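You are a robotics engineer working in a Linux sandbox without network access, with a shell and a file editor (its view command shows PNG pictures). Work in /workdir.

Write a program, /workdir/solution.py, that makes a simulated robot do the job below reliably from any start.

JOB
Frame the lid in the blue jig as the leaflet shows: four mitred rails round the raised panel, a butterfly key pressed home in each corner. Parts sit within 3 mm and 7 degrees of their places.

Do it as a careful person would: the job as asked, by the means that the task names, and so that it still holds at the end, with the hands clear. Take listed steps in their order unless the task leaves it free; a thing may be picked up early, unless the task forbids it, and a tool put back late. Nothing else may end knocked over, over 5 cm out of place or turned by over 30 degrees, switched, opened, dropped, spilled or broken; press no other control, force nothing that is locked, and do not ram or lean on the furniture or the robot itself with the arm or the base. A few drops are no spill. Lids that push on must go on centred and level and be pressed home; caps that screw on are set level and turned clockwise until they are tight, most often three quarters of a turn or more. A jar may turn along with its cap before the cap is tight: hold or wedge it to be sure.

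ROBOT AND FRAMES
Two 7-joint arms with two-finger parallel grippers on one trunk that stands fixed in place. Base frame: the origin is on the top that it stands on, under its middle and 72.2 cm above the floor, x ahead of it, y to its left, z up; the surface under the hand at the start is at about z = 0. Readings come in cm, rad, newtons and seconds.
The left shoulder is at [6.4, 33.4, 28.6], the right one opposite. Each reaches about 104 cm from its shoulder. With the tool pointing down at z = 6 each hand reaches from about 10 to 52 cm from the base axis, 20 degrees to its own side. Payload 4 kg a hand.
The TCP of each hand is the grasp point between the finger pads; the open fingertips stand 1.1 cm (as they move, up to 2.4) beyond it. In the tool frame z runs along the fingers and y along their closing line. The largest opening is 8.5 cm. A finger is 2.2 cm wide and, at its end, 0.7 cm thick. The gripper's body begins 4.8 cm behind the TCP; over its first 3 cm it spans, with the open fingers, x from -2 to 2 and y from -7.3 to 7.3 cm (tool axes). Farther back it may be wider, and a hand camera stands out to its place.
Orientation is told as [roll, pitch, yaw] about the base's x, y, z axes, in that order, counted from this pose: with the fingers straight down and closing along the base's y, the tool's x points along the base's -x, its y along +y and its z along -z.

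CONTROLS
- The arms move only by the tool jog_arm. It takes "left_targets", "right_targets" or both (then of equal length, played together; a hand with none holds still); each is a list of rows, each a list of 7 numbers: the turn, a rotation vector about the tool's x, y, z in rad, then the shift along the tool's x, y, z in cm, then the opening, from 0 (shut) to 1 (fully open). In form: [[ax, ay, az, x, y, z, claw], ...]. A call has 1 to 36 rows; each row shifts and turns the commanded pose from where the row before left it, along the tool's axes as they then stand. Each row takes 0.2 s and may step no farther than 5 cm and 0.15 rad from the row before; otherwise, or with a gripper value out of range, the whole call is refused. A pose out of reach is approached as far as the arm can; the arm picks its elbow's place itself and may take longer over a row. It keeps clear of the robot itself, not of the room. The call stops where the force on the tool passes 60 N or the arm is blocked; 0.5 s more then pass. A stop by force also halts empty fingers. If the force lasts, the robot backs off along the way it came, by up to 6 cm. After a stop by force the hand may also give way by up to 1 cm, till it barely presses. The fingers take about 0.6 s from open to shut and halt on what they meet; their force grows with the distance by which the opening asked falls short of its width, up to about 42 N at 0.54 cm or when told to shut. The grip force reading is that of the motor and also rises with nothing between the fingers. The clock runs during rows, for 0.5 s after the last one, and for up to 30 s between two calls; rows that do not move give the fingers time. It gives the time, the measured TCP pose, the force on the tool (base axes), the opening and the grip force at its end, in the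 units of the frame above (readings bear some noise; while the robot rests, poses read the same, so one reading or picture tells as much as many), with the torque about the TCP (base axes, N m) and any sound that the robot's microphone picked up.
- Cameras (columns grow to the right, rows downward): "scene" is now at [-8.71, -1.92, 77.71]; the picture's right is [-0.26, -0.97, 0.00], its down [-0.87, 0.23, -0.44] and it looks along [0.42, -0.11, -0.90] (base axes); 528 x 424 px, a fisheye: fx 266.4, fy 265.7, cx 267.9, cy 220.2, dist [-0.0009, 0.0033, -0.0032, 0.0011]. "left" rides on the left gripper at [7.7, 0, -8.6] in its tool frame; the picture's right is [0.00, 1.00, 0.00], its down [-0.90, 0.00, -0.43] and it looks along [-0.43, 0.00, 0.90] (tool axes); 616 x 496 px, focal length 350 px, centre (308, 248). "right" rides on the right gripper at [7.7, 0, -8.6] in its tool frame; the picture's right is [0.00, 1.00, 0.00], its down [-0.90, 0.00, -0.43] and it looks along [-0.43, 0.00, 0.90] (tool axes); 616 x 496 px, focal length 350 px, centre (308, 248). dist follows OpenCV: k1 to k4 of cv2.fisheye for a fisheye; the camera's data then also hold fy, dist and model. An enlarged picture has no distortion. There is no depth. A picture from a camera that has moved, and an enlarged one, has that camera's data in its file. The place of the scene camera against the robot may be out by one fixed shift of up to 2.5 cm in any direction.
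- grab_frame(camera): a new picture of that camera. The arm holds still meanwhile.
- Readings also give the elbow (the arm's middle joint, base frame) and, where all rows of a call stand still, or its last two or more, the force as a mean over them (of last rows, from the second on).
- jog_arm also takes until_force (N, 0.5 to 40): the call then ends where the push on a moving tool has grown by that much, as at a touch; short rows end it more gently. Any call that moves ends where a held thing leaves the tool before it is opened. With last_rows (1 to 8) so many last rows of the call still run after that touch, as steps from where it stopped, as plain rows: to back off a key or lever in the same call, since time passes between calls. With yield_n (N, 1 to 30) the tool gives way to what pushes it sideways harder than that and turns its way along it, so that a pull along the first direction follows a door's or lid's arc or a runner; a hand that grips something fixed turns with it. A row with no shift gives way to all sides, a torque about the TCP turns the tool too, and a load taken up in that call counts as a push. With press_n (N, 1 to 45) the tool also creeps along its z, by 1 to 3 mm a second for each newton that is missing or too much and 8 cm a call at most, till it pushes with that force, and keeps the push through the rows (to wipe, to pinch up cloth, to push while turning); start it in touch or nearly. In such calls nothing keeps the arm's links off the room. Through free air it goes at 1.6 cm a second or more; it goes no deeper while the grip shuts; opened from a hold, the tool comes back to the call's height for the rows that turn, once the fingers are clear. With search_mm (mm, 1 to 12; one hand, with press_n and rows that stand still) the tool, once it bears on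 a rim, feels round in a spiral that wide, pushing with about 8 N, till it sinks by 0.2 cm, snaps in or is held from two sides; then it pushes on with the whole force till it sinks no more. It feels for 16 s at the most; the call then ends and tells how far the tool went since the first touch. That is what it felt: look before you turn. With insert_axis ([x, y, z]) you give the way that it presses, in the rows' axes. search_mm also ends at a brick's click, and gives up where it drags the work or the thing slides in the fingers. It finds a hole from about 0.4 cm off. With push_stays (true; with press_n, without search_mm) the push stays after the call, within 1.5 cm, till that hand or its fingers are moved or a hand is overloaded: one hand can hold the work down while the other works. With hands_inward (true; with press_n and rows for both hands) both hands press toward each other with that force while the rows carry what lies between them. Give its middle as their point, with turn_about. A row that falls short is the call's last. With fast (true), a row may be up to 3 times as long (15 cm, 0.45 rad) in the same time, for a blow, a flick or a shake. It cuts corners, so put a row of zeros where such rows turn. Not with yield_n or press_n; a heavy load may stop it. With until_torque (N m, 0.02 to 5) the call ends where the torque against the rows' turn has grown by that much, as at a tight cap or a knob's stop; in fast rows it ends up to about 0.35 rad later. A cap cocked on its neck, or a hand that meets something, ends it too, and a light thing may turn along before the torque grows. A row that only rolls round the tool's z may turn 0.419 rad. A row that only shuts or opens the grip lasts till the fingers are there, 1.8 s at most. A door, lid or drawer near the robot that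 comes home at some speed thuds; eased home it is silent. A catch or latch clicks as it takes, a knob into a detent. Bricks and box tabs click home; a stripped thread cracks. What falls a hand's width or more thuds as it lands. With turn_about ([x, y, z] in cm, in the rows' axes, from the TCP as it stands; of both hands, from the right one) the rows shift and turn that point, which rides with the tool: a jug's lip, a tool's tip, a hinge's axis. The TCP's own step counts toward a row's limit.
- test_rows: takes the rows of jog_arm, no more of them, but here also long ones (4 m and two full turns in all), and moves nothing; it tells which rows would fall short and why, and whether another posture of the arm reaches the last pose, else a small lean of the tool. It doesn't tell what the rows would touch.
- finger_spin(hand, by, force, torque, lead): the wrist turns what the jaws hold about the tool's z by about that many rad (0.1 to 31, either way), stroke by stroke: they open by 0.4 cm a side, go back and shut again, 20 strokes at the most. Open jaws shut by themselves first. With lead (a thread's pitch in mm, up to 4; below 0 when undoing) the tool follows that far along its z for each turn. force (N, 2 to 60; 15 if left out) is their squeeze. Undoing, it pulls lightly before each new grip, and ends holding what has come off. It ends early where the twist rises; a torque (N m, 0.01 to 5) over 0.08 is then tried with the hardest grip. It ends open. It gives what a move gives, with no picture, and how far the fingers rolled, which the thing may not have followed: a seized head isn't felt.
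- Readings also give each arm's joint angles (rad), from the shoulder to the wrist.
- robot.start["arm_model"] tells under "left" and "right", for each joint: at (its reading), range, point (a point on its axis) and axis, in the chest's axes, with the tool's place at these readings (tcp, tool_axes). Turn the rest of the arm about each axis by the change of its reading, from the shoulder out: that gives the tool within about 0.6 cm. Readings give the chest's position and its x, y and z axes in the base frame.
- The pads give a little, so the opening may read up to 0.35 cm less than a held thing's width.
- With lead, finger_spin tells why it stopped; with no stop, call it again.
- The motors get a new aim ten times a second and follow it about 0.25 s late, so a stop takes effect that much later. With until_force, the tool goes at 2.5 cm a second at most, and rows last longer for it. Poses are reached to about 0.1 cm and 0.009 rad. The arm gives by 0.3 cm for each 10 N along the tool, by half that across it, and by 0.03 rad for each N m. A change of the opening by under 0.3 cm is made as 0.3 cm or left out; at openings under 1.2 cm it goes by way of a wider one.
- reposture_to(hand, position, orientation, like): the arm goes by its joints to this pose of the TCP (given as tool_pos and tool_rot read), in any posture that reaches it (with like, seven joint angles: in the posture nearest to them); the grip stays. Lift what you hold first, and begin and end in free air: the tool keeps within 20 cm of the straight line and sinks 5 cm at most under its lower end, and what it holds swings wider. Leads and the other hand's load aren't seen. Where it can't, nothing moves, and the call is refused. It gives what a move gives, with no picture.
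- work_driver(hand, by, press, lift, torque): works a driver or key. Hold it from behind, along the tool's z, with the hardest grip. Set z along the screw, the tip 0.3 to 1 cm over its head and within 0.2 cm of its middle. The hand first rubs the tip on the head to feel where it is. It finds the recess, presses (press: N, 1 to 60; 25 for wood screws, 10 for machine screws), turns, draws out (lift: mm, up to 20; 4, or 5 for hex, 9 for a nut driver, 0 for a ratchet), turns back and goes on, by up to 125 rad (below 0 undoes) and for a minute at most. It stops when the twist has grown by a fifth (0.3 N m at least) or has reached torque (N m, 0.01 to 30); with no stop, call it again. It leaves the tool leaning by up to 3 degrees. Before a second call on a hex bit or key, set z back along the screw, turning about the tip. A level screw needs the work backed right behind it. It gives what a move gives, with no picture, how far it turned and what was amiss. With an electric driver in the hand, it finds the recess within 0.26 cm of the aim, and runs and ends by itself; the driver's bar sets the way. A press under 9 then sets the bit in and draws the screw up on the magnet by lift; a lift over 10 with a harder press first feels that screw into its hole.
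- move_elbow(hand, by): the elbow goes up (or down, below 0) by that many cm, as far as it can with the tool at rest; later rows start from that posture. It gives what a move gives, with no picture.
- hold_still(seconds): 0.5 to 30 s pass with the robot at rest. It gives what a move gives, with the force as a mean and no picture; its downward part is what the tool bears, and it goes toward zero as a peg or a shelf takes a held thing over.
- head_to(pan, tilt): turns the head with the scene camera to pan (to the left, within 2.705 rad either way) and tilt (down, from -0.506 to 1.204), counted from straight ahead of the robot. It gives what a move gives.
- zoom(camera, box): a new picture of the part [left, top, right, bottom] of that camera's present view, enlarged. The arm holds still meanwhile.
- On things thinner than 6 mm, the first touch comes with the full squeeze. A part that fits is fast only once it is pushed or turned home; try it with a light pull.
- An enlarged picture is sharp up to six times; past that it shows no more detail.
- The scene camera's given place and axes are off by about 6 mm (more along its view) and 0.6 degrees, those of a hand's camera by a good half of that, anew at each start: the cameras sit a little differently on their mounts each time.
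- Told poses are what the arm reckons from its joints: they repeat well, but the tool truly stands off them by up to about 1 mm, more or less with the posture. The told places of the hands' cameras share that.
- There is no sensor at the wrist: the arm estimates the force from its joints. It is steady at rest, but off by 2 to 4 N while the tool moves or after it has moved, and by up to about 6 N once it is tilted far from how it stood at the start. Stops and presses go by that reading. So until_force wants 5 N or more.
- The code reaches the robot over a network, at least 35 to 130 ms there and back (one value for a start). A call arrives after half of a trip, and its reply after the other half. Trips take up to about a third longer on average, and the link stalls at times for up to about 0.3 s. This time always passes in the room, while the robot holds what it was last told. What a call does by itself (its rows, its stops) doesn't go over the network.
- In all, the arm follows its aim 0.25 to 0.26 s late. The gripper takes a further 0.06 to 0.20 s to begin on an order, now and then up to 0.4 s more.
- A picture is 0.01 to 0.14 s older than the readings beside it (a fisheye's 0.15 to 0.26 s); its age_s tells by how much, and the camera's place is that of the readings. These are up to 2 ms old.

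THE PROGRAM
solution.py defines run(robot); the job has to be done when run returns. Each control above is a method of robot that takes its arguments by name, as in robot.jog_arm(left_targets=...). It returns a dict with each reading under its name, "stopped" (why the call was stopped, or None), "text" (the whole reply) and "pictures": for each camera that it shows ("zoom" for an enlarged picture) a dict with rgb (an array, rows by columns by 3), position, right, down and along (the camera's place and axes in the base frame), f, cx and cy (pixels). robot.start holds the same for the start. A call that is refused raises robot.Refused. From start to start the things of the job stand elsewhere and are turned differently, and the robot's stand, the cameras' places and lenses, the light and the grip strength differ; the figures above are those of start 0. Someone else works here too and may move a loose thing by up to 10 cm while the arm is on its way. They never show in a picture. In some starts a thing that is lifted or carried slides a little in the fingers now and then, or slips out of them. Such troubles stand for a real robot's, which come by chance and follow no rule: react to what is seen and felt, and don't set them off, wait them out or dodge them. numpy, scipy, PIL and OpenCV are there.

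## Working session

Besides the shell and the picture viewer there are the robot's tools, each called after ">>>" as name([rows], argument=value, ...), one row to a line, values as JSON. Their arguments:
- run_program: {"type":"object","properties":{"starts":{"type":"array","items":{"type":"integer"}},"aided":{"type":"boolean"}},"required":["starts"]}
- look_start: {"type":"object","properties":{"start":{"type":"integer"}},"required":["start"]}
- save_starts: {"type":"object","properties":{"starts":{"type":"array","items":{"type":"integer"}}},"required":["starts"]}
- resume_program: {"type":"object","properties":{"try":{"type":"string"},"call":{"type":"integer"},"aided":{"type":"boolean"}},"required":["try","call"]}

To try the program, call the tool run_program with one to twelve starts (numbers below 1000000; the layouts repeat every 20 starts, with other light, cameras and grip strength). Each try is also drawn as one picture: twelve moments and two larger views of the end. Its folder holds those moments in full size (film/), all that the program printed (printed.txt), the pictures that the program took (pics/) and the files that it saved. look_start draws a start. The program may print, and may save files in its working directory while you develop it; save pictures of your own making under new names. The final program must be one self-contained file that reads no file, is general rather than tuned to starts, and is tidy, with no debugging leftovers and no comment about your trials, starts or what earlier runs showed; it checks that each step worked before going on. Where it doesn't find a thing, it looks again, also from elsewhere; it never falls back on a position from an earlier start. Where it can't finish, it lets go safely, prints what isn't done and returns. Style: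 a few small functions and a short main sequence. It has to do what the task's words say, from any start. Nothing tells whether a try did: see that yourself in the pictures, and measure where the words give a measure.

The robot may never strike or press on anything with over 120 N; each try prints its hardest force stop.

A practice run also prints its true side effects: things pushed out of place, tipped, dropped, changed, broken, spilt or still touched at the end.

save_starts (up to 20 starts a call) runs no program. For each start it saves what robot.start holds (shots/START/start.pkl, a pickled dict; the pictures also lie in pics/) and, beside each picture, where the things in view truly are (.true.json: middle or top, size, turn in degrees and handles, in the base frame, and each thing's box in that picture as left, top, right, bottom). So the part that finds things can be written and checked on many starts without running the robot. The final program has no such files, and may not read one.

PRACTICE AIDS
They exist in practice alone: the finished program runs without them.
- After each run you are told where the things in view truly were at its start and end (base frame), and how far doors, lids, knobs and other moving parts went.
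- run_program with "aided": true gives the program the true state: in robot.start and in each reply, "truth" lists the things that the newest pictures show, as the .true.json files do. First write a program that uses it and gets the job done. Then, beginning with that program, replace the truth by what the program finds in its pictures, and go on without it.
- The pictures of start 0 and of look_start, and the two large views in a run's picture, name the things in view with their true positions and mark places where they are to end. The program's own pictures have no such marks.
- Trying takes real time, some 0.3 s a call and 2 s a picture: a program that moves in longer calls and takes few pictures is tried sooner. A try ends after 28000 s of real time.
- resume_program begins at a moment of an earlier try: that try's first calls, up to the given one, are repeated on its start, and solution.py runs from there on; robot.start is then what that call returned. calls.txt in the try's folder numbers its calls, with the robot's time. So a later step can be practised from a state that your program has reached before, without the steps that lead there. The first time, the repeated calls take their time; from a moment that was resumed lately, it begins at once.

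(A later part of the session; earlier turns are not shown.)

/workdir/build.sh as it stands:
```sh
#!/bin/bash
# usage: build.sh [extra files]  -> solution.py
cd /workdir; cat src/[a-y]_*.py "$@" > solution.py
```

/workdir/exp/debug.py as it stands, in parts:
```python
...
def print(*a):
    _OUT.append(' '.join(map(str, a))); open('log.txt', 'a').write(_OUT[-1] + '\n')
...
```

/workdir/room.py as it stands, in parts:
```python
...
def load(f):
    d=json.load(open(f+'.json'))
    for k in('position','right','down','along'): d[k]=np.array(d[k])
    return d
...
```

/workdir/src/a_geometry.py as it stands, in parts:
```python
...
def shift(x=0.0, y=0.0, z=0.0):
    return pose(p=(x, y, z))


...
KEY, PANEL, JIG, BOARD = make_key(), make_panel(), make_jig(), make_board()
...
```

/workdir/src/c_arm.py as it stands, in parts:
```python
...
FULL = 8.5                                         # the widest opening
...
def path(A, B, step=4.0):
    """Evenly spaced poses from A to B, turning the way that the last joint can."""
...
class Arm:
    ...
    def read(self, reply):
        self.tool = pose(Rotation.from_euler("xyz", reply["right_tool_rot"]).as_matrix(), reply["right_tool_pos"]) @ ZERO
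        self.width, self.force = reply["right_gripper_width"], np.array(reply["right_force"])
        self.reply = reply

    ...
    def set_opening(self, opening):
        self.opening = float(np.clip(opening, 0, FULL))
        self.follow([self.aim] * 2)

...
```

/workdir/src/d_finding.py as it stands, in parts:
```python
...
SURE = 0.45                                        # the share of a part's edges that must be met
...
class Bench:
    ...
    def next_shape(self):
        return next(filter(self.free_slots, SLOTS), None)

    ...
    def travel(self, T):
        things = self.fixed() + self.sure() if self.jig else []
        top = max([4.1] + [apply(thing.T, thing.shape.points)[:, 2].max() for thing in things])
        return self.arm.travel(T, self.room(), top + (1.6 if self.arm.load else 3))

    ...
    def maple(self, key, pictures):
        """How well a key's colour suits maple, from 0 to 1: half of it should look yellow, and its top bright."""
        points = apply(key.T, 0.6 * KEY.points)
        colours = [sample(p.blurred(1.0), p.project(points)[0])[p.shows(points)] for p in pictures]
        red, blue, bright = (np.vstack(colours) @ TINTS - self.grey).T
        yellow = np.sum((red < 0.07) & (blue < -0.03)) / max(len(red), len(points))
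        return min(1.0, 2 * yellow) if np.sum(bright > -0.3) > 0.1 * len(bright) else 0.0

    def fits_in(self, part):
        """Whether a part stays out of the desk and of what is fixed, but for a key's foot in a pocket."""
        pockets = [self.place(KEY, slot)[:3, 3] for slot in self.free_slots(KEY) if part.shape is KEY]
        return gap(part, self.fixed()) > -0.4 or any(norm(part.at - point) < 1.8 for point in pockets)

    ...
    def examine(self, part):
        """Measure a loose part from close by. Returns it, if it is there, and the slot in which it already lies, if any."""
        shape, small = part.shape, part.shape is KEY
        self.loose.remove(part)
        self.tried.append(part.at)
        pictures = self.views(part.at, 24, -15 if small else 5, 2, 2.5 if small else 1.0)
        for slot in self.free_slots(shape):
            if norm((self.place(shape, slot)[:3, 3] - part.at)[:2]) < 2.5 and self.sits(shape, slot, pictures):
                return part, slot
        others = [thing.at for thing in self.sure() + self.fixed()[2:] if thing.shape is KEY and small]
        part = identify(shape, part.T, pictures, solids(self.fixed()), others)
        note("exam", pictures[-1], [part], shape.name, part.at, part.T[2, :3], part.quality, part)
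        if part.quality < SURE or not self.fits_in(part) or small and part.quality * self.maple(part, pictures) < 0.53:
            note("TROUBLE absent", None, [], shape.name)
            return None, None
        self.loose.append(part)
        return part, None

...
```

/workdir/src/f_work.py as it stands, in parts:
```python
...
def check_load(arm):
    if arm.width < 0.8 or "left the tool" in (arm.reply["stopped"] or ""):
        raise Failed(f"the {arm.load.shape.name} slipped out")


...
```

>>> resume_program(try="022_start13", call=190, aided=true)

```text
start 13: the program ran to its end; ended at 738 s after 216 calls; force stops 0; side effects: none; picture: runs/025_start13/film.png
truly, at the start (base frame, cm): blue framing jig middle [38.3, -27.0, 2.7], turned 127.0 degrees; long mitred rail middle [22.8, -13.3, 2.1], turned 45.0 degrees; short mitred rail middle [8.3, -7.4, 2.1], turned 45.0 degrees; long mitred rail middle [17.7, -8.2, 2.1], turned 45.0 degrees; short mitred rail middle [29.2, 8.1, 1.9], turned 169.0 degrees; raised pine panel middle [50.9, -44.6, 2.6], turned 45.0 degrees; maple butterfly key middle [53.9, -60.8, 2.4], turned 32.0 degrees; maple butterfly key middle [64.4, -63.9, 1.2], turned -58.0 degrees; maple butterfly key middle [63.5, -44.3, 2.4], turned 88.0 degrees; maple butterfly key middle [68.0, -50.8, 2.4], turned -133.0 degrees; framed lid leaflet middle [58.7, -6.4, 13.3], turned -45.0 degrees; lid parts board middle [39.2, -25.8, 0.6], turned -45.0 degrees
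truly, at the end (base frame, cm): blue framing jig middle [38.3, -27.0, 2.7], turned 127.0 degrees; long mitred rail middle [42.1, -24.1, 4.1], turned 127.0 degrees; short mitred rail middle [44.9, -35.5, 4.1], turned 37.0 degrees; long mitred rail middle [34.6, -29.9, 4.1], turned -53.0 degrees; short mitred rail middle [31.8, -18.5, 4.1], turned -142.0 degrees; raised pine panel middle [38.3, -27.0, 4.6], turned -53.0 degrees; maple butterfly key middle [28.1, -21.3, 5.2], turned 83.0 degrees; maple butterfly key middle [41.1, -38.4, 5.2], turned -7.0 degrees; maple butterfly key middle [48.6, -32.7, 5.2], turned 81.0 degrees; lid parts board middle [39.2, -25.8, 0.6], turned -45.0 degrees; framed lid leaflet middle [58.7, -6.4, 13.3], turned -45.0 degrees
TROUBLE ---- dropped
framed True
calls 216 pics 59 real s 521 cpu 50 {'grab_frame': 16, 'jog_arm': 379, 'reposture_to': 33, 'zoom': 43} reach: 0 surveys: 2
```

```bash
cd /workdir; d=$(ls -d runs/* | tail -1); echo $d; sed -n '/dropped/,$p' $d/log.txt | grep -v -E ' (step|held|load|place|pick|grip|sits|jig) ' | cut -c1-200
```

```text
runs/025_start13
TROUBLE ---- dropped
 86 loose  (k [ 49. -33.   5.] 0.90) (k [ 41. -38.   5.] 0.90) (k [ 25. -20.   5.] 0.51) (k [ 37. -17.   6.] 0.60) (k [ 44. -32.   7.] 0.39)
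 91 exam   key [ 47.82 -31.98   6.2 ] [ 0. -0.  1.] 0.60 TRUE d=[ 0.02 -0.08  0.  ] tilt 0
 91 plan   (2.40 4.00 2 0 0) 0
105 floor  r[-0.05 -0.11  0.18] t[-0.012 -0.002  0.082] [-0.9 -0.8  2.3] 0.27
111 press  -0.08 [-10.3  -0.9  34.9]
117 exam   key [ 41.1  -37.63   5.7 ] [ 0.  1. -0.] 0.66 TRUE d=[ 0.   -0.13  0.  ] tilt 90
117 plan   (2.40 4.00 1 0 -20) None
128 park   r[-0.15 -0.07  0.07] t[ 0.063 -0.011 -0.011] [-2.  -0.7  3.9]
135 exam   key [ 53.88 -45.12   2.4 ] [0. 0. 1.] 0.66 TRUE d=[-0.02 -0.02 -0.  ] tilt 180
135 plan   (2.40 4.00 2 0 0) 1
149 search r[-0.02 -0.69 -0.04] t[-0.088 -0.028 -0.068] [-2.3  0.4  2.8]
150 floor  r[ 0.1  -0.69 -0.04] t[-0.088 -0.023 -0.068] [-2.9  0.1  2.3] 0.19
156 press  -0.07 [-10.6   1.   34.7]
162 exam   key [ 37.01 -17.41   6.2 ] [-0. -0.  1.] 0.60 TRUE d=[ 0.01 -0.11  0.  ] tilt 0
162 plan   (2.40 4.00 2 0 0) 2
176 floor  r[ 0.17  0.28 -0.21] t[-0.007  0.009 -0.021] [-2.2  0.1  1.1] 0.31
182 press  -0.08 [-7.9 -1.5 33.8]
188 exam   key [ 24.57 -20.2    5.3 ] [-0.  0.  1.] 0.60 TRUE d=[-0.03 -0.    0.  ] tilt 0
188 plan   (2.40 4.00 2 0 -10) 3
202 floor  r[-0.01  0.11  0.15] t[-0.075  0.011 -0.024] [-1.8  0.1  0.2] 0.36
208 press  -0.07 [-6.3 -4.3 33.3]
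216 end   
framed True
calls 216 pics 59 real s 521 cpu 50 {'grab_frame': 16, 'jog_arm': 379, 'reposture_to': 33, 'zoom': 43}
```

```bash
cd /workdir; python - <<'E'
p='src/d_finding.py'; s=open(p).read()
s=s.replace('''        if part.quality < SURE or not self.fits_in(part) or small and part.quality * self.maple(part, pictures) < 0.53:
''','''        if small:                                  # the panel's grain may pass for a key's edges
            part.quality = part.quality * self.maple(part, pictures) - 0.1 * (norm((part.at - self.jig.at)[:2]) < 10)
        if part.quality < SURE or not self.fits_in(part):
''')
open(p,'w').write(s)
E
cat > exp/e3.py <<'E'


import time
_rng = np.random.default_rng(int(time.time() * 1000) % 100000)
_carry, _dropped = carry, collections.Counter()
def carry(arm, bench, T):
    shape = arm.load.shape
    if shape is not KEY and _dropped[shape] < 2 and norm((T[:3, 3] - bench.jig.at)[:2]) < 12:
        _dropped[shape] += 1
        goal = T @ inv(arm.load.T)
        P = path(arm.aim, goal, 1.0); P = P[int((len(P) - 1) * _rng.uniform(0.55, 1))]
        P = shift(z=goal[2, 3] - P[2, 3]) @ P
        bench.travel(P); arm.set_opening(FULL); arm.width = 0
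        print("TROUBLE ---- dropped", shape.name)
        check_load(arm)
    return _carry(arm, bench, T)
_advance = advance
def advance(arm, bench):
    return bench.next_shape() is KEY or _advance(arm, bench)
E
./build.sh exp/e3.py exp/debug.py; python -c "import solution"
```

```text
(no output)
```

>>> run_program(starts=[9,11,14,5], aided=true)

```text
start 9: the program ran to its end; ended at 906 s after 456 calls; force stops 0; side effects: none; picture: runs/026_start9/film.png
truly, at the start (base frame, cm): blue framing jig middle [40.7, -24.4, 2.7], turned -45.0 degrees; long mitred rail middle [26.3, -9.8, 2.1], turned 45.0 degrees; short mitred rail middle [24.7, -29.9, 1.5], turned 145.0 degrees; long mitred rail middle [21.2, -4.7, 2.1], turned 45.0 degrees; short mitred rail middle [17.3, 8.7, 2.1], turned -21.0 degrees; raised pine panel middle [50.5, -44.3, 2.6], turned -128.0 degrees; maple butterfly key middle [63.4, -63.0, 0.7], turned -125.0 degrees; maple butterfly key middle [57.0, -57.1, 2.4], turned 24.0 degrees; maple butterfly key middle [71.5, -42.4, 2.4], turned -131.0 degrees; maple butterfly key middle [68.3, -49.5, 2.4], turned -44.0 degrees; framed lid leaflet middle [62.2, -2.9, 13.3], turned -45.0 degrees; lid parts board middle [42.8, -22.3, 0.6], turned -45.0 degrees
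truly, at the end (base frame, cm): blue framing jig middle [40.7, -24.4, 2.7], turned -45.0 degrees; long mitred rail middle [37.3, -27.8, 4.1], turned -45.0 degrees; short mitred rail middle [33.1, -16.8, 4.1], turned -135.0 degrees; long mitred rail middle [44.0, -21.1, 4.1], turned 135.0 degrees; short mitred rail middle [48.2, -32.0, 4.1], turned -135.0 degrees; raised pine panel middle [40.7, -24.4, 4.6], turned 135.0 degrees; lid parts board middle [42.8, -22.3, 0.6], turned -45.0 degrees; framed lid leaflet middle [62.2, -2.9, 13.3], turned -45.0 degrees
Trying again: the long rail has moved
Trying again: the long rail has moved
Trying again: the long rail wasn't gripped
Trying again: the long rail has moved
TROUBLE ---- dropped short rail
Trying again: the short rail slipped out
TROUBLE ---- dropped short rail
Trying again: the short rail slipped out
TROUBLE ---- dropped panel
Trying again: the panel slipped out
TROUBLE ---- dropped panel
Trying again: the panel slipped out
The lid is framed.
calls 456 pics 124 real s 1137 cpu 80 {'reposture_to': 237, 'jog_arm': 668, 'grab_frame': 147, 'move_elbow': 3 reach: 0 surveys: 13

start 11: the program ran to its end; ended at 590 s after 310 calls; force stops 0; side effects: none; picture: runs/026_start11/film.png
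truly, at the start (base frame, cm): blue framing jig middle [44.2, -27.9, 2.7], turned -45.0 degrees; long mitred rail middle [29.8, -13.3, 2.1], turned 45.0 degrees; short mitred rail middle [15.4, -7.4, 2.1], turned 45.0 degrees; long mitred rail middle [24.7, -8.2, 2.1], turned 45.0 degrees; short mitred rail middle [23.4, 8.2, 2.1], turned -35.0 degrees; raised pine panel middle [58.0, -44.6, 2.6], turned 45.0 degrees; maple butterfly key middle [57.2, -62.7, 1.2], turned -124.0 degrees; maple butterfly key middle [61.6, -60.4, 2.4], turned 45.0 degrees; maple butterfly key middle [74.4, -50.5, 2.4], turned -147.0 degrees; maple butterfly key middle [65.0, -50.3, 2.4], turned -175.0 degrees; framed lid leaflet middle [65.7, -6.4, 13.3], turned -45.0 degrees; lid parts board middle [46.3, -25.8, 0.6], turned -45.0 degrees
truly, at the end (base frame, cm): blue framing jig middle [44.2, -27.9, 2.7], turned -45.0 degrees; long mitred rail middle [47.5, -24.6, 4.1], turned 135.0 degrees; short mitred rail middle [51.8, -35.5, 4.1], turned 45.0 degrees; long mitred rail middle [40.8, -31.3, 4.1], turned -45.0 degrees; short mitred rail middle [36.6, -20.3, 4.1], turned -135.0 degrees; raised pine panel middle [44.2, -27.9, 4.6], turned -45.0 degrees; lid parts board middle [46.3, -25.8, 0.6], turned -45.0 degrees; framed lid leaflet middle [65.7, -6.4, 13.3], turned -45.0 degrees
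TROUBLE ---- dropped long rail
Trying again: the long rail slipped out
TROUBLE ---- dropped long rail
Trying again: the long rail slipped out
TROUBLE ---- dropped short rail
Trying again: the short rail slipped out
TROUBLE ---- dropped short rail
Trying again: the short rail slipped out
TROUBLE ---- dropped panel
Trying again: the panel slipped out
TROUBLE ---- dropped panel
Trying again: the panel slipped out
The lid is framed.
calls 310 pics 82 real s 722 cpu 48 {'reposture_to': 154, 'jog_arm': 421, 'grab_frame': 95} reach: 0 surveys: 8

start 14: the program ran to its end; ended at 627 s after 332 calls; force stops 0; side effects: none; picture: runs/026_start14/film.png
truly, at the start (base frame, cm): blue framing jig middle [40.7, -24.4, 2.7], turned -45.0 degrees; long mitred rail middle [26.3, -9.8, 2.1], turned 45.0 degrees; short mitred rail middle [11.9, -3.8, 2.1], turned 45.0 degrees; long mitred rail middle [21.2, -4.7, 2.1], turned 45.0 degrees; short mitred rail middle [26.3, 15.1, 2.1], turned -94.0 degrees; raised pine panel middle [54.4, -41.0, 2.6], turned 45.0 degrees; maple butterfly key middle [63.6, -52.8, 2.4], turned -39.0 degrees; maple butterfly key middle [65.0, -61.4, 1.2], turned 19.0 degrees; maple butterfly key middle [72.3, -54.8, 0.7], turned -133.0 degrees; maple butterfly key middle [69.1, -46.9, 2.4], turned -40.0 degrees; framed lid leaflet middle [62.2, -2.8, 13.3], turned -45.0 degrees; lid parts board middle [42.8, -22.3, 0.6], turned -45.0 degrees
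truly, at the end (base frame, cm): blue framing jig middle [40.7, -24.4, 2.7], turned -45.0 degrees; long mitred rail middle [44.0, -21.1, 4.1], turned 135.0 degrees; short mitred rail middle [33.1, -16.8, 4.1], turned -135.0 degrees; long mitred rail middle [37.3, -27.7, 4.1], turned -45.0 degrees; short mitred rail middle [48.3, -32.0, 4.1], turned 45.0 degrees; raised pine panel middle [40.6, -24.4, 4.6], turned -45.0 degrees; maple butterfly key middle [65.0, -61.4, 1.2], turned 19.0 degrees; lid parts board middle [42.8, -22.3, 0.6], turned -45.0 degrees; framed lid leaflet middle [62.2, -2.8, 13.3], turned -45.0 degrees
TROUBLE ---- dropped long rail
Trying again: the long rail slipped out
101 TROUBLE absent long rail
TROUBLE ---- dropped short rail
Trying again: the short rail slipped out
TROUBLE ---- dropped short rail
Trying again: the short rail slipped out
218 TROUBLE absent short rail
TROUBLE ---- dropped panel
Trying again: the panel slipped out
TROUBLE ---- dropped panel
Trying again: the panel slipped out
The lid is framed.
calls 332 pics 90 real s 775 cpu 54 {'reposture_to': 171, 'jog_arm': 438, 'grab_frame': 107, 'move_elbow': 1} reach: 0 surveys: 9

start 5: the program ran to its end; ended at 782 s after 404 calls; force stops 0; side effects: none; picture: runs/026_start5/film.png
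truly, at the start (base frame, cm): blue framing jig middle [43.8, -27.8, 2.7], turned 48.0 degrees; long mitred rail middle [26.3, -9.8, 2.1], turned 45.0 degrees; short mitred rail middle [11.9, -3.8, 2.1], turned 45.0 degrees; long mitred rail middle [21.2, -4.7, 2.1], turned 45.0 degrees; short mitred rail middle [23.2, 7.5, 2.1], turned 45.0 degrees; raised pine panel middle [49.0, -46.0, 2.6], turned -144.0 degrees; maple butterfly key middle [54.6, -55.4, 2.4], turned -43.0 degrees; maple butterfly key middle [56.3, -51.9, 2.4], turned -63.0 degrees; maple butterfly key middle [67.4, -38.6, 2.4], turned 157.0 degrees; maple butterfly key middle [62.8, -42.6, 2.4], turned 86.0 degrees; framed lid leaflet middle [61.3, -2.4, 13.3], turned -45.0 degrees; lid parts board middle [42.8, -22.3, 0.6], turned -45.0 degrees
truly, at the end (base frame, cm): blue framing jig middle [43.8, -27.8, 2.7], turned 48.0 degrees; long mitred rail middle [47.3, -31.0, 4.1], turned 48.0 degrees; short mitred rail middle [50.9, -19.8, 4.1], turned 138.0 degrees; long mitred rail middle [40.2, -24.7, 4.1], turned -132.0 degrees; short mitred rail middle [36.6, -35.8, 4.1], turned -42.0 degrees; raised pine panel middle [43.8, -27.7, 4.6], turned -132.0 degrees; maple butterfly key middle [54.7, -55.4, 2.4], turned -43.0 degrees; maple butterfly key middle [56.3, -51.9, 2.4], turned -63.0 degrees; maple butterfly key middle [67.5, -38.6, 2.4], turned 157.0 degrees; lid parts board middle [42.8, -22.3, 0.6], turned -45.0 degrees; framed lid leaflet middle [61.3, -2.4, 13.3], turned -45.0 degrees
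Trying again: the long rail didn't go in
Trying again: the fingers met something beside the long rail
Trying again: the fingers met something beside the long rail
Trying again: the fingers met something beside the long rail
TROUBLE ---- dropped short rail
Trying again: the short rail slipped out
TROUBLE ---- dropped short rail
Trying again: the short rail slipped out
TROUBLE ---- dropped panel
Trying again: the panel slipped out
TROUBLE ---- dropped panel
Trying again: the panel slipped out
The lid is framed.
calls 404 pics 108 real s 978 cpu 69 {'reposture_to': 214, 'jog_arm': 565, 'grab_frame': 125, 'move_elbow': 3} reach: 0 surveys: 11
```

```bash
cd /workdir && ls && ls runs | tail -20 && cat build.sh && wc -l src/*.py exp/*.py
```

```text
ba.py
ba2.py
build.sh
data
dev.py
exp
lib0.py
lib1.py
m.py
meas.py
mont.py
mount.py
park.py
pics
room.py
runs
shots
solution.py
src
src_v1
start0
t1.py
t10.py
t2.py
t3.py
t4.py
t5.py
t6.py
t7.py
t8.py
t9.py
tab.py
view
018_start2
019_start1
020_start1
021_start1
021_start19
021_start3
021_start6
022_start13
022_start16
022_start19
022_start3
022_start7
022_start8
023_start13
024_start13
025_start13
026_start11
026_start14
026_start5
026_start9
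#!/bin/bash
# usage: build.sh [extra files]  -> solution.py
cd /workdir; cat src/[a-y]_*.py "$@" > solution.py
  245 src/a_geometry.py
  175 src/b_vision.py
  177 src/c_arm.py
  269 src/d_finding.py
   74 src/e_planning.py
  227 src/f_work.py
   33 exp/collect.py
   56 exp/debug.py
    9 exp/e1.py
   27 exp/e2.py
   19 exp/e3.py
   24 exp/pgrip.py
 1335 total
```

```bash
cd /workdir && cat src/a_geometry.py src/b_vision.py
```

```text
"""Frame the lid in the blue jig: long rails, short rails, panel, then four butterfly keys.

The right arm does the work and finds everything with its hand camera, by fitting the
edges of the known shapes to the pictures. Lengths are in cm; poses are 4 x 4 matrices.
"""
import collections
import functools
import itertools

import cv2
import numpy as np
from numpy.linalg import inv, norm
from scipy import ndimage, optimize, signal
from scipy.spatial.transform import Rotation

# ---------------------------------------------------------------- poses


def pose(R=np.eye(3), p=(0, 0, 0)):
    T = np.eye(4)
    T[:3, :3], T[:3, 3] = R, p
    return T


def shift(x=0.0, y=0.0, z=0.0):
    return pose(p=(x, y, z))


def spin(x=0.0, y=0.0, z=0.0):
    """The turn by a rotation vector given in degrees."""
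    return pose(Rotation.from_rotvec([x, y, z], degrees=True).as_matrix())


def from_twist(v):
    """The pose for six numbers: a rotation vector in rad, then a shift."""
    return pose(Rotation.from_rotvec(v[:3]).as_matrix(), v[3:6])


def to_twist(T):
    return np.r_[Rotation.from_matrix(T[:3, :3]).as_rotvec(), T[:3, 3]]


def apply(T, points):
    return np.asarray(points, float) @ T[:3, :3].T + T[:3, 3]


def apart(A, B):
    """The distance and the angle in degrees between two poses."""
    v = to_twist(inv(A) @ B)
    return norm(v[3:]), np.degrees(norm(v[:3]))


def bearing(v):
    return np.degrees(np.arctan2(v[1], v[0]))


def wrap(degrees):
    return (degrees + 180) % 360 - 180


def grid(*axes):
    return np.array(list(itertools.product(*axes)), float)


# ---------------------------------------------------------------- shapes


def rectangle(x0, x1, y0, y1):
    (x0, x1), (y0, y1) = sorted((x0, x1)), sorted((y0, y1))
    return np.array([(x0, y0), (x1, y0), (x1, y1), (x0, y1)], float)


def hull(outline, z0, z1):
    """A convex, counter-clockwise prism as planes: inside, planes @ (x, y, z, 1) < 0."""
    outline = np.asarray(outline, float)
    side = np.roll(outline, -1, 0) - outline
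    out = side[:, ::-1] * (1, -1) / norm(side, axis=1, keepdims=True)
    walls = np.c_[out, np.zeros(len(out)), -(out * outline).sum(1)]
    return np.vstack([walls, (0, 0, 1, -z1), (0, 0, -1, z0)])


def ring(outline, z):
    return [((*a, z), (*b, z)) for a, b in zip(outline, np.roll(outline, -1, 0))]


def posts(outline, z0, z1):
    return [((*a, z0), (*a, z1)) for a in outline]


def cage(outline, z0, z1):
    return ring(outline, z0) + ring(outline, z1) + posts(outline, z0, z1)


class Shape:
    """Points along the edges, convex hulls that fill it, its mark from above and the turns that leave it alike."""

    def __init__(self, name, edges, hulls, spacing, mark=None, alike=()):
        self.name, self.hulls, self.mark, self.alike = name, hulls, mark, [np.eye(4), *alike]
        points, tangents = [], []
        for a, b in np.array(edges, float):
            n = max(2, round(norm(b - a) / spacing))
            points += [a + (b - a) * (i + 1) / (n + 1) for i in range(n)]
            tangents += [(b - a) / norm(b - a)] * n
        self.points, self.tangents = np.array(points), np.array(tangents)
        self.half = np.abs(np.array(edges)).max((0, 1))

    def placed(self, T):
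        return [planes @ inv(T) for planes in self.hulls]


def prisms(name, parts, spacing):
    """A shape made of convex prisms, each given by its outline, foot and top."""
    return Shape(name, [edge for part in parts for edge in cage(*part)], [hull(*part) for part in parts], spacing)


def make_rail(name, length):
    """The outer edge lies at +y; half a key's pocket is sunk into the top at each mitre."""
    tip, middle = length / 2, length / 2 - 1.8
    notch = [(-0.425, 0), (-0.775, 1.25), (0.775, 1.25), (0.425, 0)]
    end = [(tip - 3.6, -1.8)] + [(middle + (a - d) / 2 ** 0.5, (a + d) / 2 ** 0.5) for a, d in notch] + [(tip, 1.8)]
    top = np.array(end + [(-x, y) for x, y in end[::-1]])
    corners = top[[0, 5, 6, 11]]
    edges = ring(top, 0.9) + ring(corners, -0.9) + posts(corners, -0.9, 0.9) + posts(top[[1, 4, 7, 10]], -0.1, 0.9)
    return Shape(name, edges, [hull(corners, -0.9, 0.9)], 0.15, corners)


def bowtie(neck, end, length):
    half = np.array([(0, -neck), (length, -end), (length, end)]) / 2
    return np.vstack([half, -half])


def make_key():
    outline = bowtie(0.7, 1.4, 2.4)
    wings = [hull(side * outline[:4], -1.2, 1.2) for side in (1, -1)]
    return Shape("key", cage(outline, -1.2, 1.2), wings, 0.1, alike=[spin(z=180), spin(x=180), spin(y=180)])


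def make_panel():
    body, field = rectangle(-8.85, 8.85, -2.85, 2.85), rectangle(-8.05, 8.05, -2.05, 2.05)
    diamond = np.array([(3.93, 0), (0, 1.28), (-3.93, 0), (0, -1.28)])
    edges = cage(body, -1.4, 0.4) + cage(field, 0.4, 1.4) + ring(diamond, 1.4)
    return Shape("panel", edges, [hull(body, -1.4, 0.4), hull(field, 0.4, 1.4)], 0.2, diamond, [spin(z=180)])


def make_jig():
    """The origin lies in the middle of the floor on which the frame is laid; a stop stands in each corner."""
    base = rectangle(-15, 15, -9, 9)
    edges, hulls = ring(base, 0), [hull(base, -2, 0)]
    (a, b), (c, d), (e, f) = (12.56, 6.56), (14.3, 8.3), (8.53, 3.53)
    for x, y in grid((1, -1), (1, -1)):
        edges += ring(np.array([(a, b), (e, b), (e, d), (c, d), (c, f), (a, f)]) * (x, y), 0.9)
        hulls += [hull(rectangle(e * x, c * x, b * y, d * y), 0, 0.9), hull(rectangle(a * x, c * x, f * y, d * y), 0, 0.9)]
    return Shape("jig", edges, hulls, 0.25, base)


def make_board():
    outline = rectangle(-40, 40, -16, 16)
    return Shape("board", ring(outline, 0), [hull(outline, -1.2, 0)], 0.6, outline)


LONG, SHORT = make_rail("long rail", 25), make_rail("short rail", 13)
KEY, PANEL, JIG, BOARD = make_key(), make_panel(), make_jig(), make_board()
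POCKET = Shape("pocket", ring(bowtie(0.85, 1.55, 2.52), -0.2), [], 0.06)
LEAFLET = prisms("leaflet", [([(0, 0), (20, 0), (20, 27.5)], -21.5, 21.5)], 1.5)
OCTAGON = np.array([apply(spin(z=angle), (1.08, 0, 0))[:2] for angle in range(0, 360, 45)])
MAST = prisms("mast", [(4.6 * OCTAGON, 0, 5), (rectangle(-3.1, 3.1, -3.1, 3.1), 5, 9),
                       (rectangle(-12, 7.1, -2.6, 2.6), 8.8, 11), (rectangle(-11, 2, -2, 2), 11, 70)], 1.5)
FOOT = prisms("foot", [(6.8 * OCTAGON + (6, -33), 0, 36)], 1.5)
BEHIND_BOARD = shift(0, 17.5, -1.2) @ spin(z=90) @ spin(x=90)
SLOTS = {LONG: [spin(z=a) @ shift(0, 4.7, 0.9) for a in (0, 180)],
         SHORT: [spin(z=a) @ shift(0, 10.7, 0.9) for a in (90, 270)],
         PANEL: [shift(z=1.4)],
         KEY: [shift(10.7 * x, 4.7 * y, 2.0) @ spin(z=-45 * x * y) for x, y in grid((1, -1), (1, -1))]}


class Thing:
    def __init__(self, shape, T, quality=1.0):
        self.shape, self.T, self.quality = shape, T, quality

    @property
    def at(self):
        return self.T[:3, 3]


def solids(things):
    return [h for thing in things for h in thing.shape.placed(thing.T)]


def tip_depth(width):
    """How far the fingertips stand beyond the TCP at an opening."""
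    return 2.4 + 5.715 * (np.sqrt(1 - (width / 11.43 - 0.103) ** 2) - 0.9947)


@functools.cache
def gripper(width):
    """Fingers, their links, the palm, the wrist and the camera, in the tool frame."""
    inner, tip = width / 2, tip_depth(width)
    halves = [(1.15, inner, inner + 0.75, tip - 3.9, tip), (1.4, inner + 0.3, inner + 1.9, tip - 6.5, tip - 1.9),
              (2.0, inner + 0.9, max(6.5, inner + 3.6), -9, tip - 4.8)]
    boxes = [(-x, x, side * y0, side * y1, z0, z1) for x, y0, y1, z0, z1 in halves for side in (1, -1)]
    boxes += [(-2, 2, -5, 5, -9, -6.3), (-4.6, 4.6, -4.6, 4.6, -32, -8.8), (2, 10.3, -2.6, 2.6, -13, -9)]
    return prisms("gripper", [(rectangle(*box[:4]), *box[4:]) for box in boxes], 0.5)


def clearance(points, hulls):
    """A lower bound on each point's distance from the hulls; below zero inside."""
    return np.min([(h[:, :3] @ points.T + h[:, 3:]).max(0) for h in hulls], 0)


def hidden(points, eye, hulls):
    """Whether a hull stands between each point and the eye."""
    out = np.zeros(len(points), bool)
    for h in hulls:
        start, end = h[:, :3] @ points.T + h[:, 3:] + 0.01, (h[:, :3] @ eye + h[:, 3])[:, None]
        t = start / (start - end + 1e-12)
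        out |= np.where(start > end, t, 0).max(0, initial=0) < np.where(start < end, t, 1).min(0, initial=1)
    return out


def height(points, hulls):
    """The height of the desk or of the topmost hull under each point."""
    top = np.zeros(len(points))
    for h in hulls:
        rise = h[:, 2] + 1e-9
        z = -(points[:, :2] @ h[:, :2].T + h[:, 3]) / rise
        high, low = np.where(rise > 0, z, np.inf).min(1), np.where(rise < 0, z, -np.inf).max(1)
        top = np.maximum(top, np.where(high > low, high, 0))
    return top


def lowered(shape, T, hulls):
    """The pose raised or lowered until the shape just touches what is under it."""
    points = apply(T, shape.points)
    return shift(z=(height(points, hulls) - points[:, 2]).max()) @ T


def gap(thing, others):
    """A lower bound on the thing's distance from the desk and from the others; below zero where they overlap."""
    points = apply(thing.T, thing.shape.points)
    least, low, high = points[:, 2].min(), points.min(0) - 2, points.max(0) + 2
    for other in others:
        theirs = apply(other.T, other.shape.points)
        if (theirs.max(0) > low).all() and (theirs.min(0) < high).all():
            least = min(least, clearance(points, solids([other])).min(), clearance(theirs, solids([thing])).min())
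    return least


# ---------------------------------------------------------------- pictures and edge fitting


class Picture:
    """A picture of the hand camera, with the poses of the camera and the tool as it was taken."""

    def __init__(self, data, tool, width, mount=np.eye(4), cover=()):
        self.rgb = np.asarray(data["rgb"], np.float32)
        self.f, self.centre = data["f"], np.array([data["cx"], data["cy"]]) - 0.5
        axes = np.c_[data["right"], data["down"], data["along"]]
        self.told = pose(Rotation.from_matrix(axes).as_matrix(), data["position"])
        self.tool, self.width, self.cover, self.blurs = tool, width, list(cover), {}
        self.remount(mount)

    def remount(self, mount):
        self.camera = self.told @ mount
        self.eye = self.camera[:3, 3]

    def project(self, points):
        """Pixels and depths of points in the base frame."""
        local = apply(inv(self.camera), points)
        depth = np.maximum(local[..., 2], 0.1)
        return self.centre + self.f * local[..., :2] / depth[..., None], depth

    def shows(self, points, hulls=(), margin=0.12):
        """Which points lie in the picture, behind neither the hulls nor the gripper."""
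        pixels = self.project(points)[0]
        ok = ((pixels > 4) & (pixels < np.array(self.rgb.shape[1::-1]) - 5)).all(1)
        hand = [h - (0, 0, 0, margin) for h in gripper(round(self.width, 1)).placed(self.tool)[:7] + self.cover]
        ok[ok] = ~hidden(points[ok], self.eye, hand + list(hulls))
        return ok

    def blurred(self, sigma):
        """The logarithm of the colours, so that steps in it don't depend on the exposure."""
        if sigma not in self.blurs:
            self.blurs[sigma] = np.log(cv2.GaussianBlur(self.rgb, (0, 0), sigma) + 30)
        return self.blurs[sigma]


def sample(image, pixels):
    flat = pixels.reshape(-1, pixels.shape[-2], 2).astype(np.float32)
    out = cv2.remap(image, flat, None, cv2.INTER_LINEAR, borderMode=cv2.BORDER_REPLICATE)
    return out.reshape(pixels.shape[:-1] + image.shape[2:])


def outline_in(picture, shape, T, hulls=()):
    """The shape's edge points that a picture shows, with their pixels, depths and normals there."""
    points = apply(T, shape.points)
    seen = picture.shows(points, shape.placed(T) + list(hulls))
    points = points[seen]
    pixels, depth = picture.project(points)
    along = picture.project(points + 0.01 * shape.tangents[seen] @ T[:3, :3].T)[0] - pixels
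    length = norm(along, axis=1) + 1e-9
    ok = length * depth / picture.f > 0.003
    return points[ok], pixels[ok], depth[ok], (along[:, ::-1] * (1, -1) / length[:, None])[ok]


def edge_offsets(picture, pixels, normals, reach):
    """How far along each normal the best edge within `reach` pixels lies, and how clear it is (0 to 1)."""
    step = 2 ** int(np.clip(np.round(np.log2(reach / 5)), -1, 3))
    count = int(np.ceil(reach / step)) + 2
    offsets = np.arange(-count, count + 1) * step
    image, line = picture.blurred(max(0.7, 0.8 * step)), pixels[:, None] + offsets[:, None] * normals[:, None]
    along = (normals[:, ::-1] * (1, -1))[:, None] * max(step, 1)
    before, middle, after = (sample(image, line + k * along) for k in (-1, 0, 1))
    across = norm(np.gradient(before + middle + after, axis=1), axis=2) / 3 * max(1 / step, 1)
    slope = across - 0.25 * norm(after - before, axis=2)
    peak = (slope[:, 1:-1] >= slope[:, :-2]) & (slope[:, 1:-1] >= slope[:, 2:])
    merit = peak * np.sqrt(slope[:, 1:-1].clip(0, 0.25)) * np.exp(-(offsets[1:-1] / reach) ** 2)
    rows, best = np.arange(len(pixels)), merit.argmax(1) + 1
    a, b, c = (slope[rows, best + k] for k in (-1, 0, 1))
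    fine = np.clip(0.5 * (a - c) / np.minimum(a - 2 * b + c, -1e-6), -0.5, 0.5)
    strength = (merit.max(1) > 0) * b.clip(0)
    return offsets[best] + fine * step, strength ** 2 / (strength ** 2 + 0.025 ** 2)


def edge_terms(picture, shape, T, reach, hulls):
    """Edge misses in cm, their clearness, and their derivatives by a turn about T's origin and a shift."""
    points, pixels, depth, normals = outline_in(picture, shape, T, hulls)
    if len(points) < 5:
        return np.zeros(0), np.zeros(0), np.zeros((0, 6))
    offset, clear = edge_offsets(picture, pixels, normals, max(2.0, reach * picture.f / np.median(depth)))
    slant = -(normals * (pixels - picture.centre)).sum(1) / picture.f
    push = np.c_[normals, slant] @ picture.camera[:3, :3].T
    return offset * depth / picture.f, clear, np.c_[np.cross(points - T[:3, 3], push), push]


FREE = np.full(6, 1e3)                          # how far a fit may turn (rad) and shift, about the base's axes
FLAT = np.array([1e-4, 1e-4, 1e3, 1e3, 1e3, 1e-3])
NUDGED = np.array([1e-4, 1e-4, 1e-3, 1e3, 1e3, 1e-3])
HELD = np.array([1e-3, 1e3, 1e-3, 1e3, 0.05, 1e3])      # with y along the closing line
SLIDING = np.array([1e-3, 4e-3, 1e-3, 0.02, 0.05, 1e3])


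def robust_step(miss, clear, J, reach, stiff, moved):
    """The least-squares step, with stray edges weighed down and springs that pull back what has `moved`."""
    step = np.zeros(J.shape[1])
    for scale in (1.0, 0.5, 0.3, 0.3):
        weighted = J.T * clear / (1 + ((miss - J @ step) / (scale * reach)) ** 2)
        step = np.linalg.solve(weighted @ J + np.diag(stiff + 0.05), weighted @ miss - stiff * moved)
    return step


def nudged(T, step):
    return pose(from_twist(step)[:3, :3] @ T[:3, :3], T[:3, 3] + step[3:])


def fit(shape, T, pictures, reaches=(0.5, 0.25, 0.12, 0.06), slack=FREE, hulls=(), axes=np.eye(4)):
    """Pull a pose onto the edges in the pictures. Returns it, with the share of its edges that were met."""
    moved, turn = np.zeros(6), np.kron(np.eye(2), axes[:3, :3])
    for reach in np.repeat(reaches, 2):
        miss, clear, J = map(np.concatenate, zip(*(edge_terms(p, shape, T, reach, hulls) for p in pictures)))
        if len(miss) < 20:
            return T, 0.0
        step = robust_step(miss, clear, J @ turn, reach, (reach / slack) ** 2, moved)
        T, moved = nudged(T, turn @ step), moved + step
    return T, float(np.mean(clear * np.exp(-((miss - J @ turn @ step) / (0.7 * reach)) ** 2)))


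def calibrate(pictures, things):
    """Correct the camera's mount so that things of known height lie in the same place from all sides."""
    mount, poses = np.eye(4), [thing.T for thing in things]
    stiff = 0.05 + (0.1 / np.r_[np.full(6, 1e3), np.tile(FLAT, len(things))]) ** 2
    for reach in np.repeat((1.2, 0.6, 0.3, 0.15, 0.08), 3):
        terms = []
        for picture, (i, thing) in itertools.product(pictures, enumerate(things)):
            picture.remount(mount)
            miss, clear, J = edge_terms(picture, thing.shape, poses[i], reach, ())
            turn, R = J[:, :3] + np.cross(poses[i][:3, 3] - picture.eye, J[:, 3:]), picture.camera[:3, :3]
            terms.append((miss, clear, np.hstack([-turn @ R, -J[:, 3:] @ R] + [J * (k == i) for k in range(len(things))])))
        step = robust_step(*map(np.concatenate, zip(*terms)), reach, stiff, 0)
        mount = mount @ from_twist(step[:6])
        poses = [nudged(T, v) for T, v in zip(poses, step[6:].reshape(-1, 6))]
    for picture in pictures:
        picture.remount(mount)
    for thing, T in zip(things, poses):
        thing.T = T
    return mount


@functools.lru_cache(8)
def edge_maps(picture, blur):
    """For eight directions, how clear an edge with that normal is at each pixel."""
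    down, right = np.gradient(picture.blurred(max(0.7, blur / 2)), axis=(0, 1))
    angles = np.arange(8, dtype=np.float32) * np.pi / 8
    slopes = [np.sqrt((right * np.cos(a) + down * np.sin(a)) ** 2 @ np.ones(3, np.float32)) for a in angles]
    maps = [(slopes[i] - slopes[i - 4]).clip(0) ** 2 for i in range(8)]
    return np.float32([cv2.GaussianBlur(m / (m + (0.04 / max(1.4, blur)) ** 2), (0, 0), blur / 2) - 0.25 for m in maps])


def search(shape, guesses, pictures, span, step, slack, others=()):
    """Slide each guess over the table, though not onto other parts; fit the most promising and return the best."""
    ticks = np.arange(-span, span + 1e-6, step)
    shifts, ranked = grid(ticks, ticks, [0]), []
    for point in others:
        shifts = shifts[norm((guesses[0][:3, 3] + shifts - point)[:, :2], axis=1) > 1.5]
    maps = [edge_maps(p, round(step * p.f / norm(guesses[0][:3, 3] - p.eye) * 3) / 3) for p in pictures]
    for T in guesses:
        total = np.zeros(len(shifts))
        for picture, strength in zip(pictures, maps):
            _, pixels, _, normals = (values[::2] for values in outline_in(picture, shape, T))
            moves = picture.project(T[:3, 3] + shifts)[0] - picture.project(T[:3, 3])[0]
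            direction, rows, columns = np.round(bearing(normals.T) / 22.5).astype(int) % 8, *strength.shape[1:]
            cells = direction * rows * columns + np.round(pixels).astype(int) @ (1, columns)
            total += strength.take(cells[:, None] + np.round(moves).astype(int) @ (1, columns), mode="clip").sum(0)
        ranked.append((total.max(), shift(*shifts[total.argmax()]) @ T))
    ranked.sort(key=lambda entry: -entry[0])
    return best_fit(shape, [fit(shape, T, pictures, (2 * step, step, 0.1), slack) for _, T in ranked[:8]], pictures)


def best_fit(shape, fits, pictures):
    """The fit that explains the most edges."""
    return max(fits, key=lambda f: (f[1] - 0.25) * sum(len(outline_in(p, shape, f[0])[0]) for p in pictures))
```

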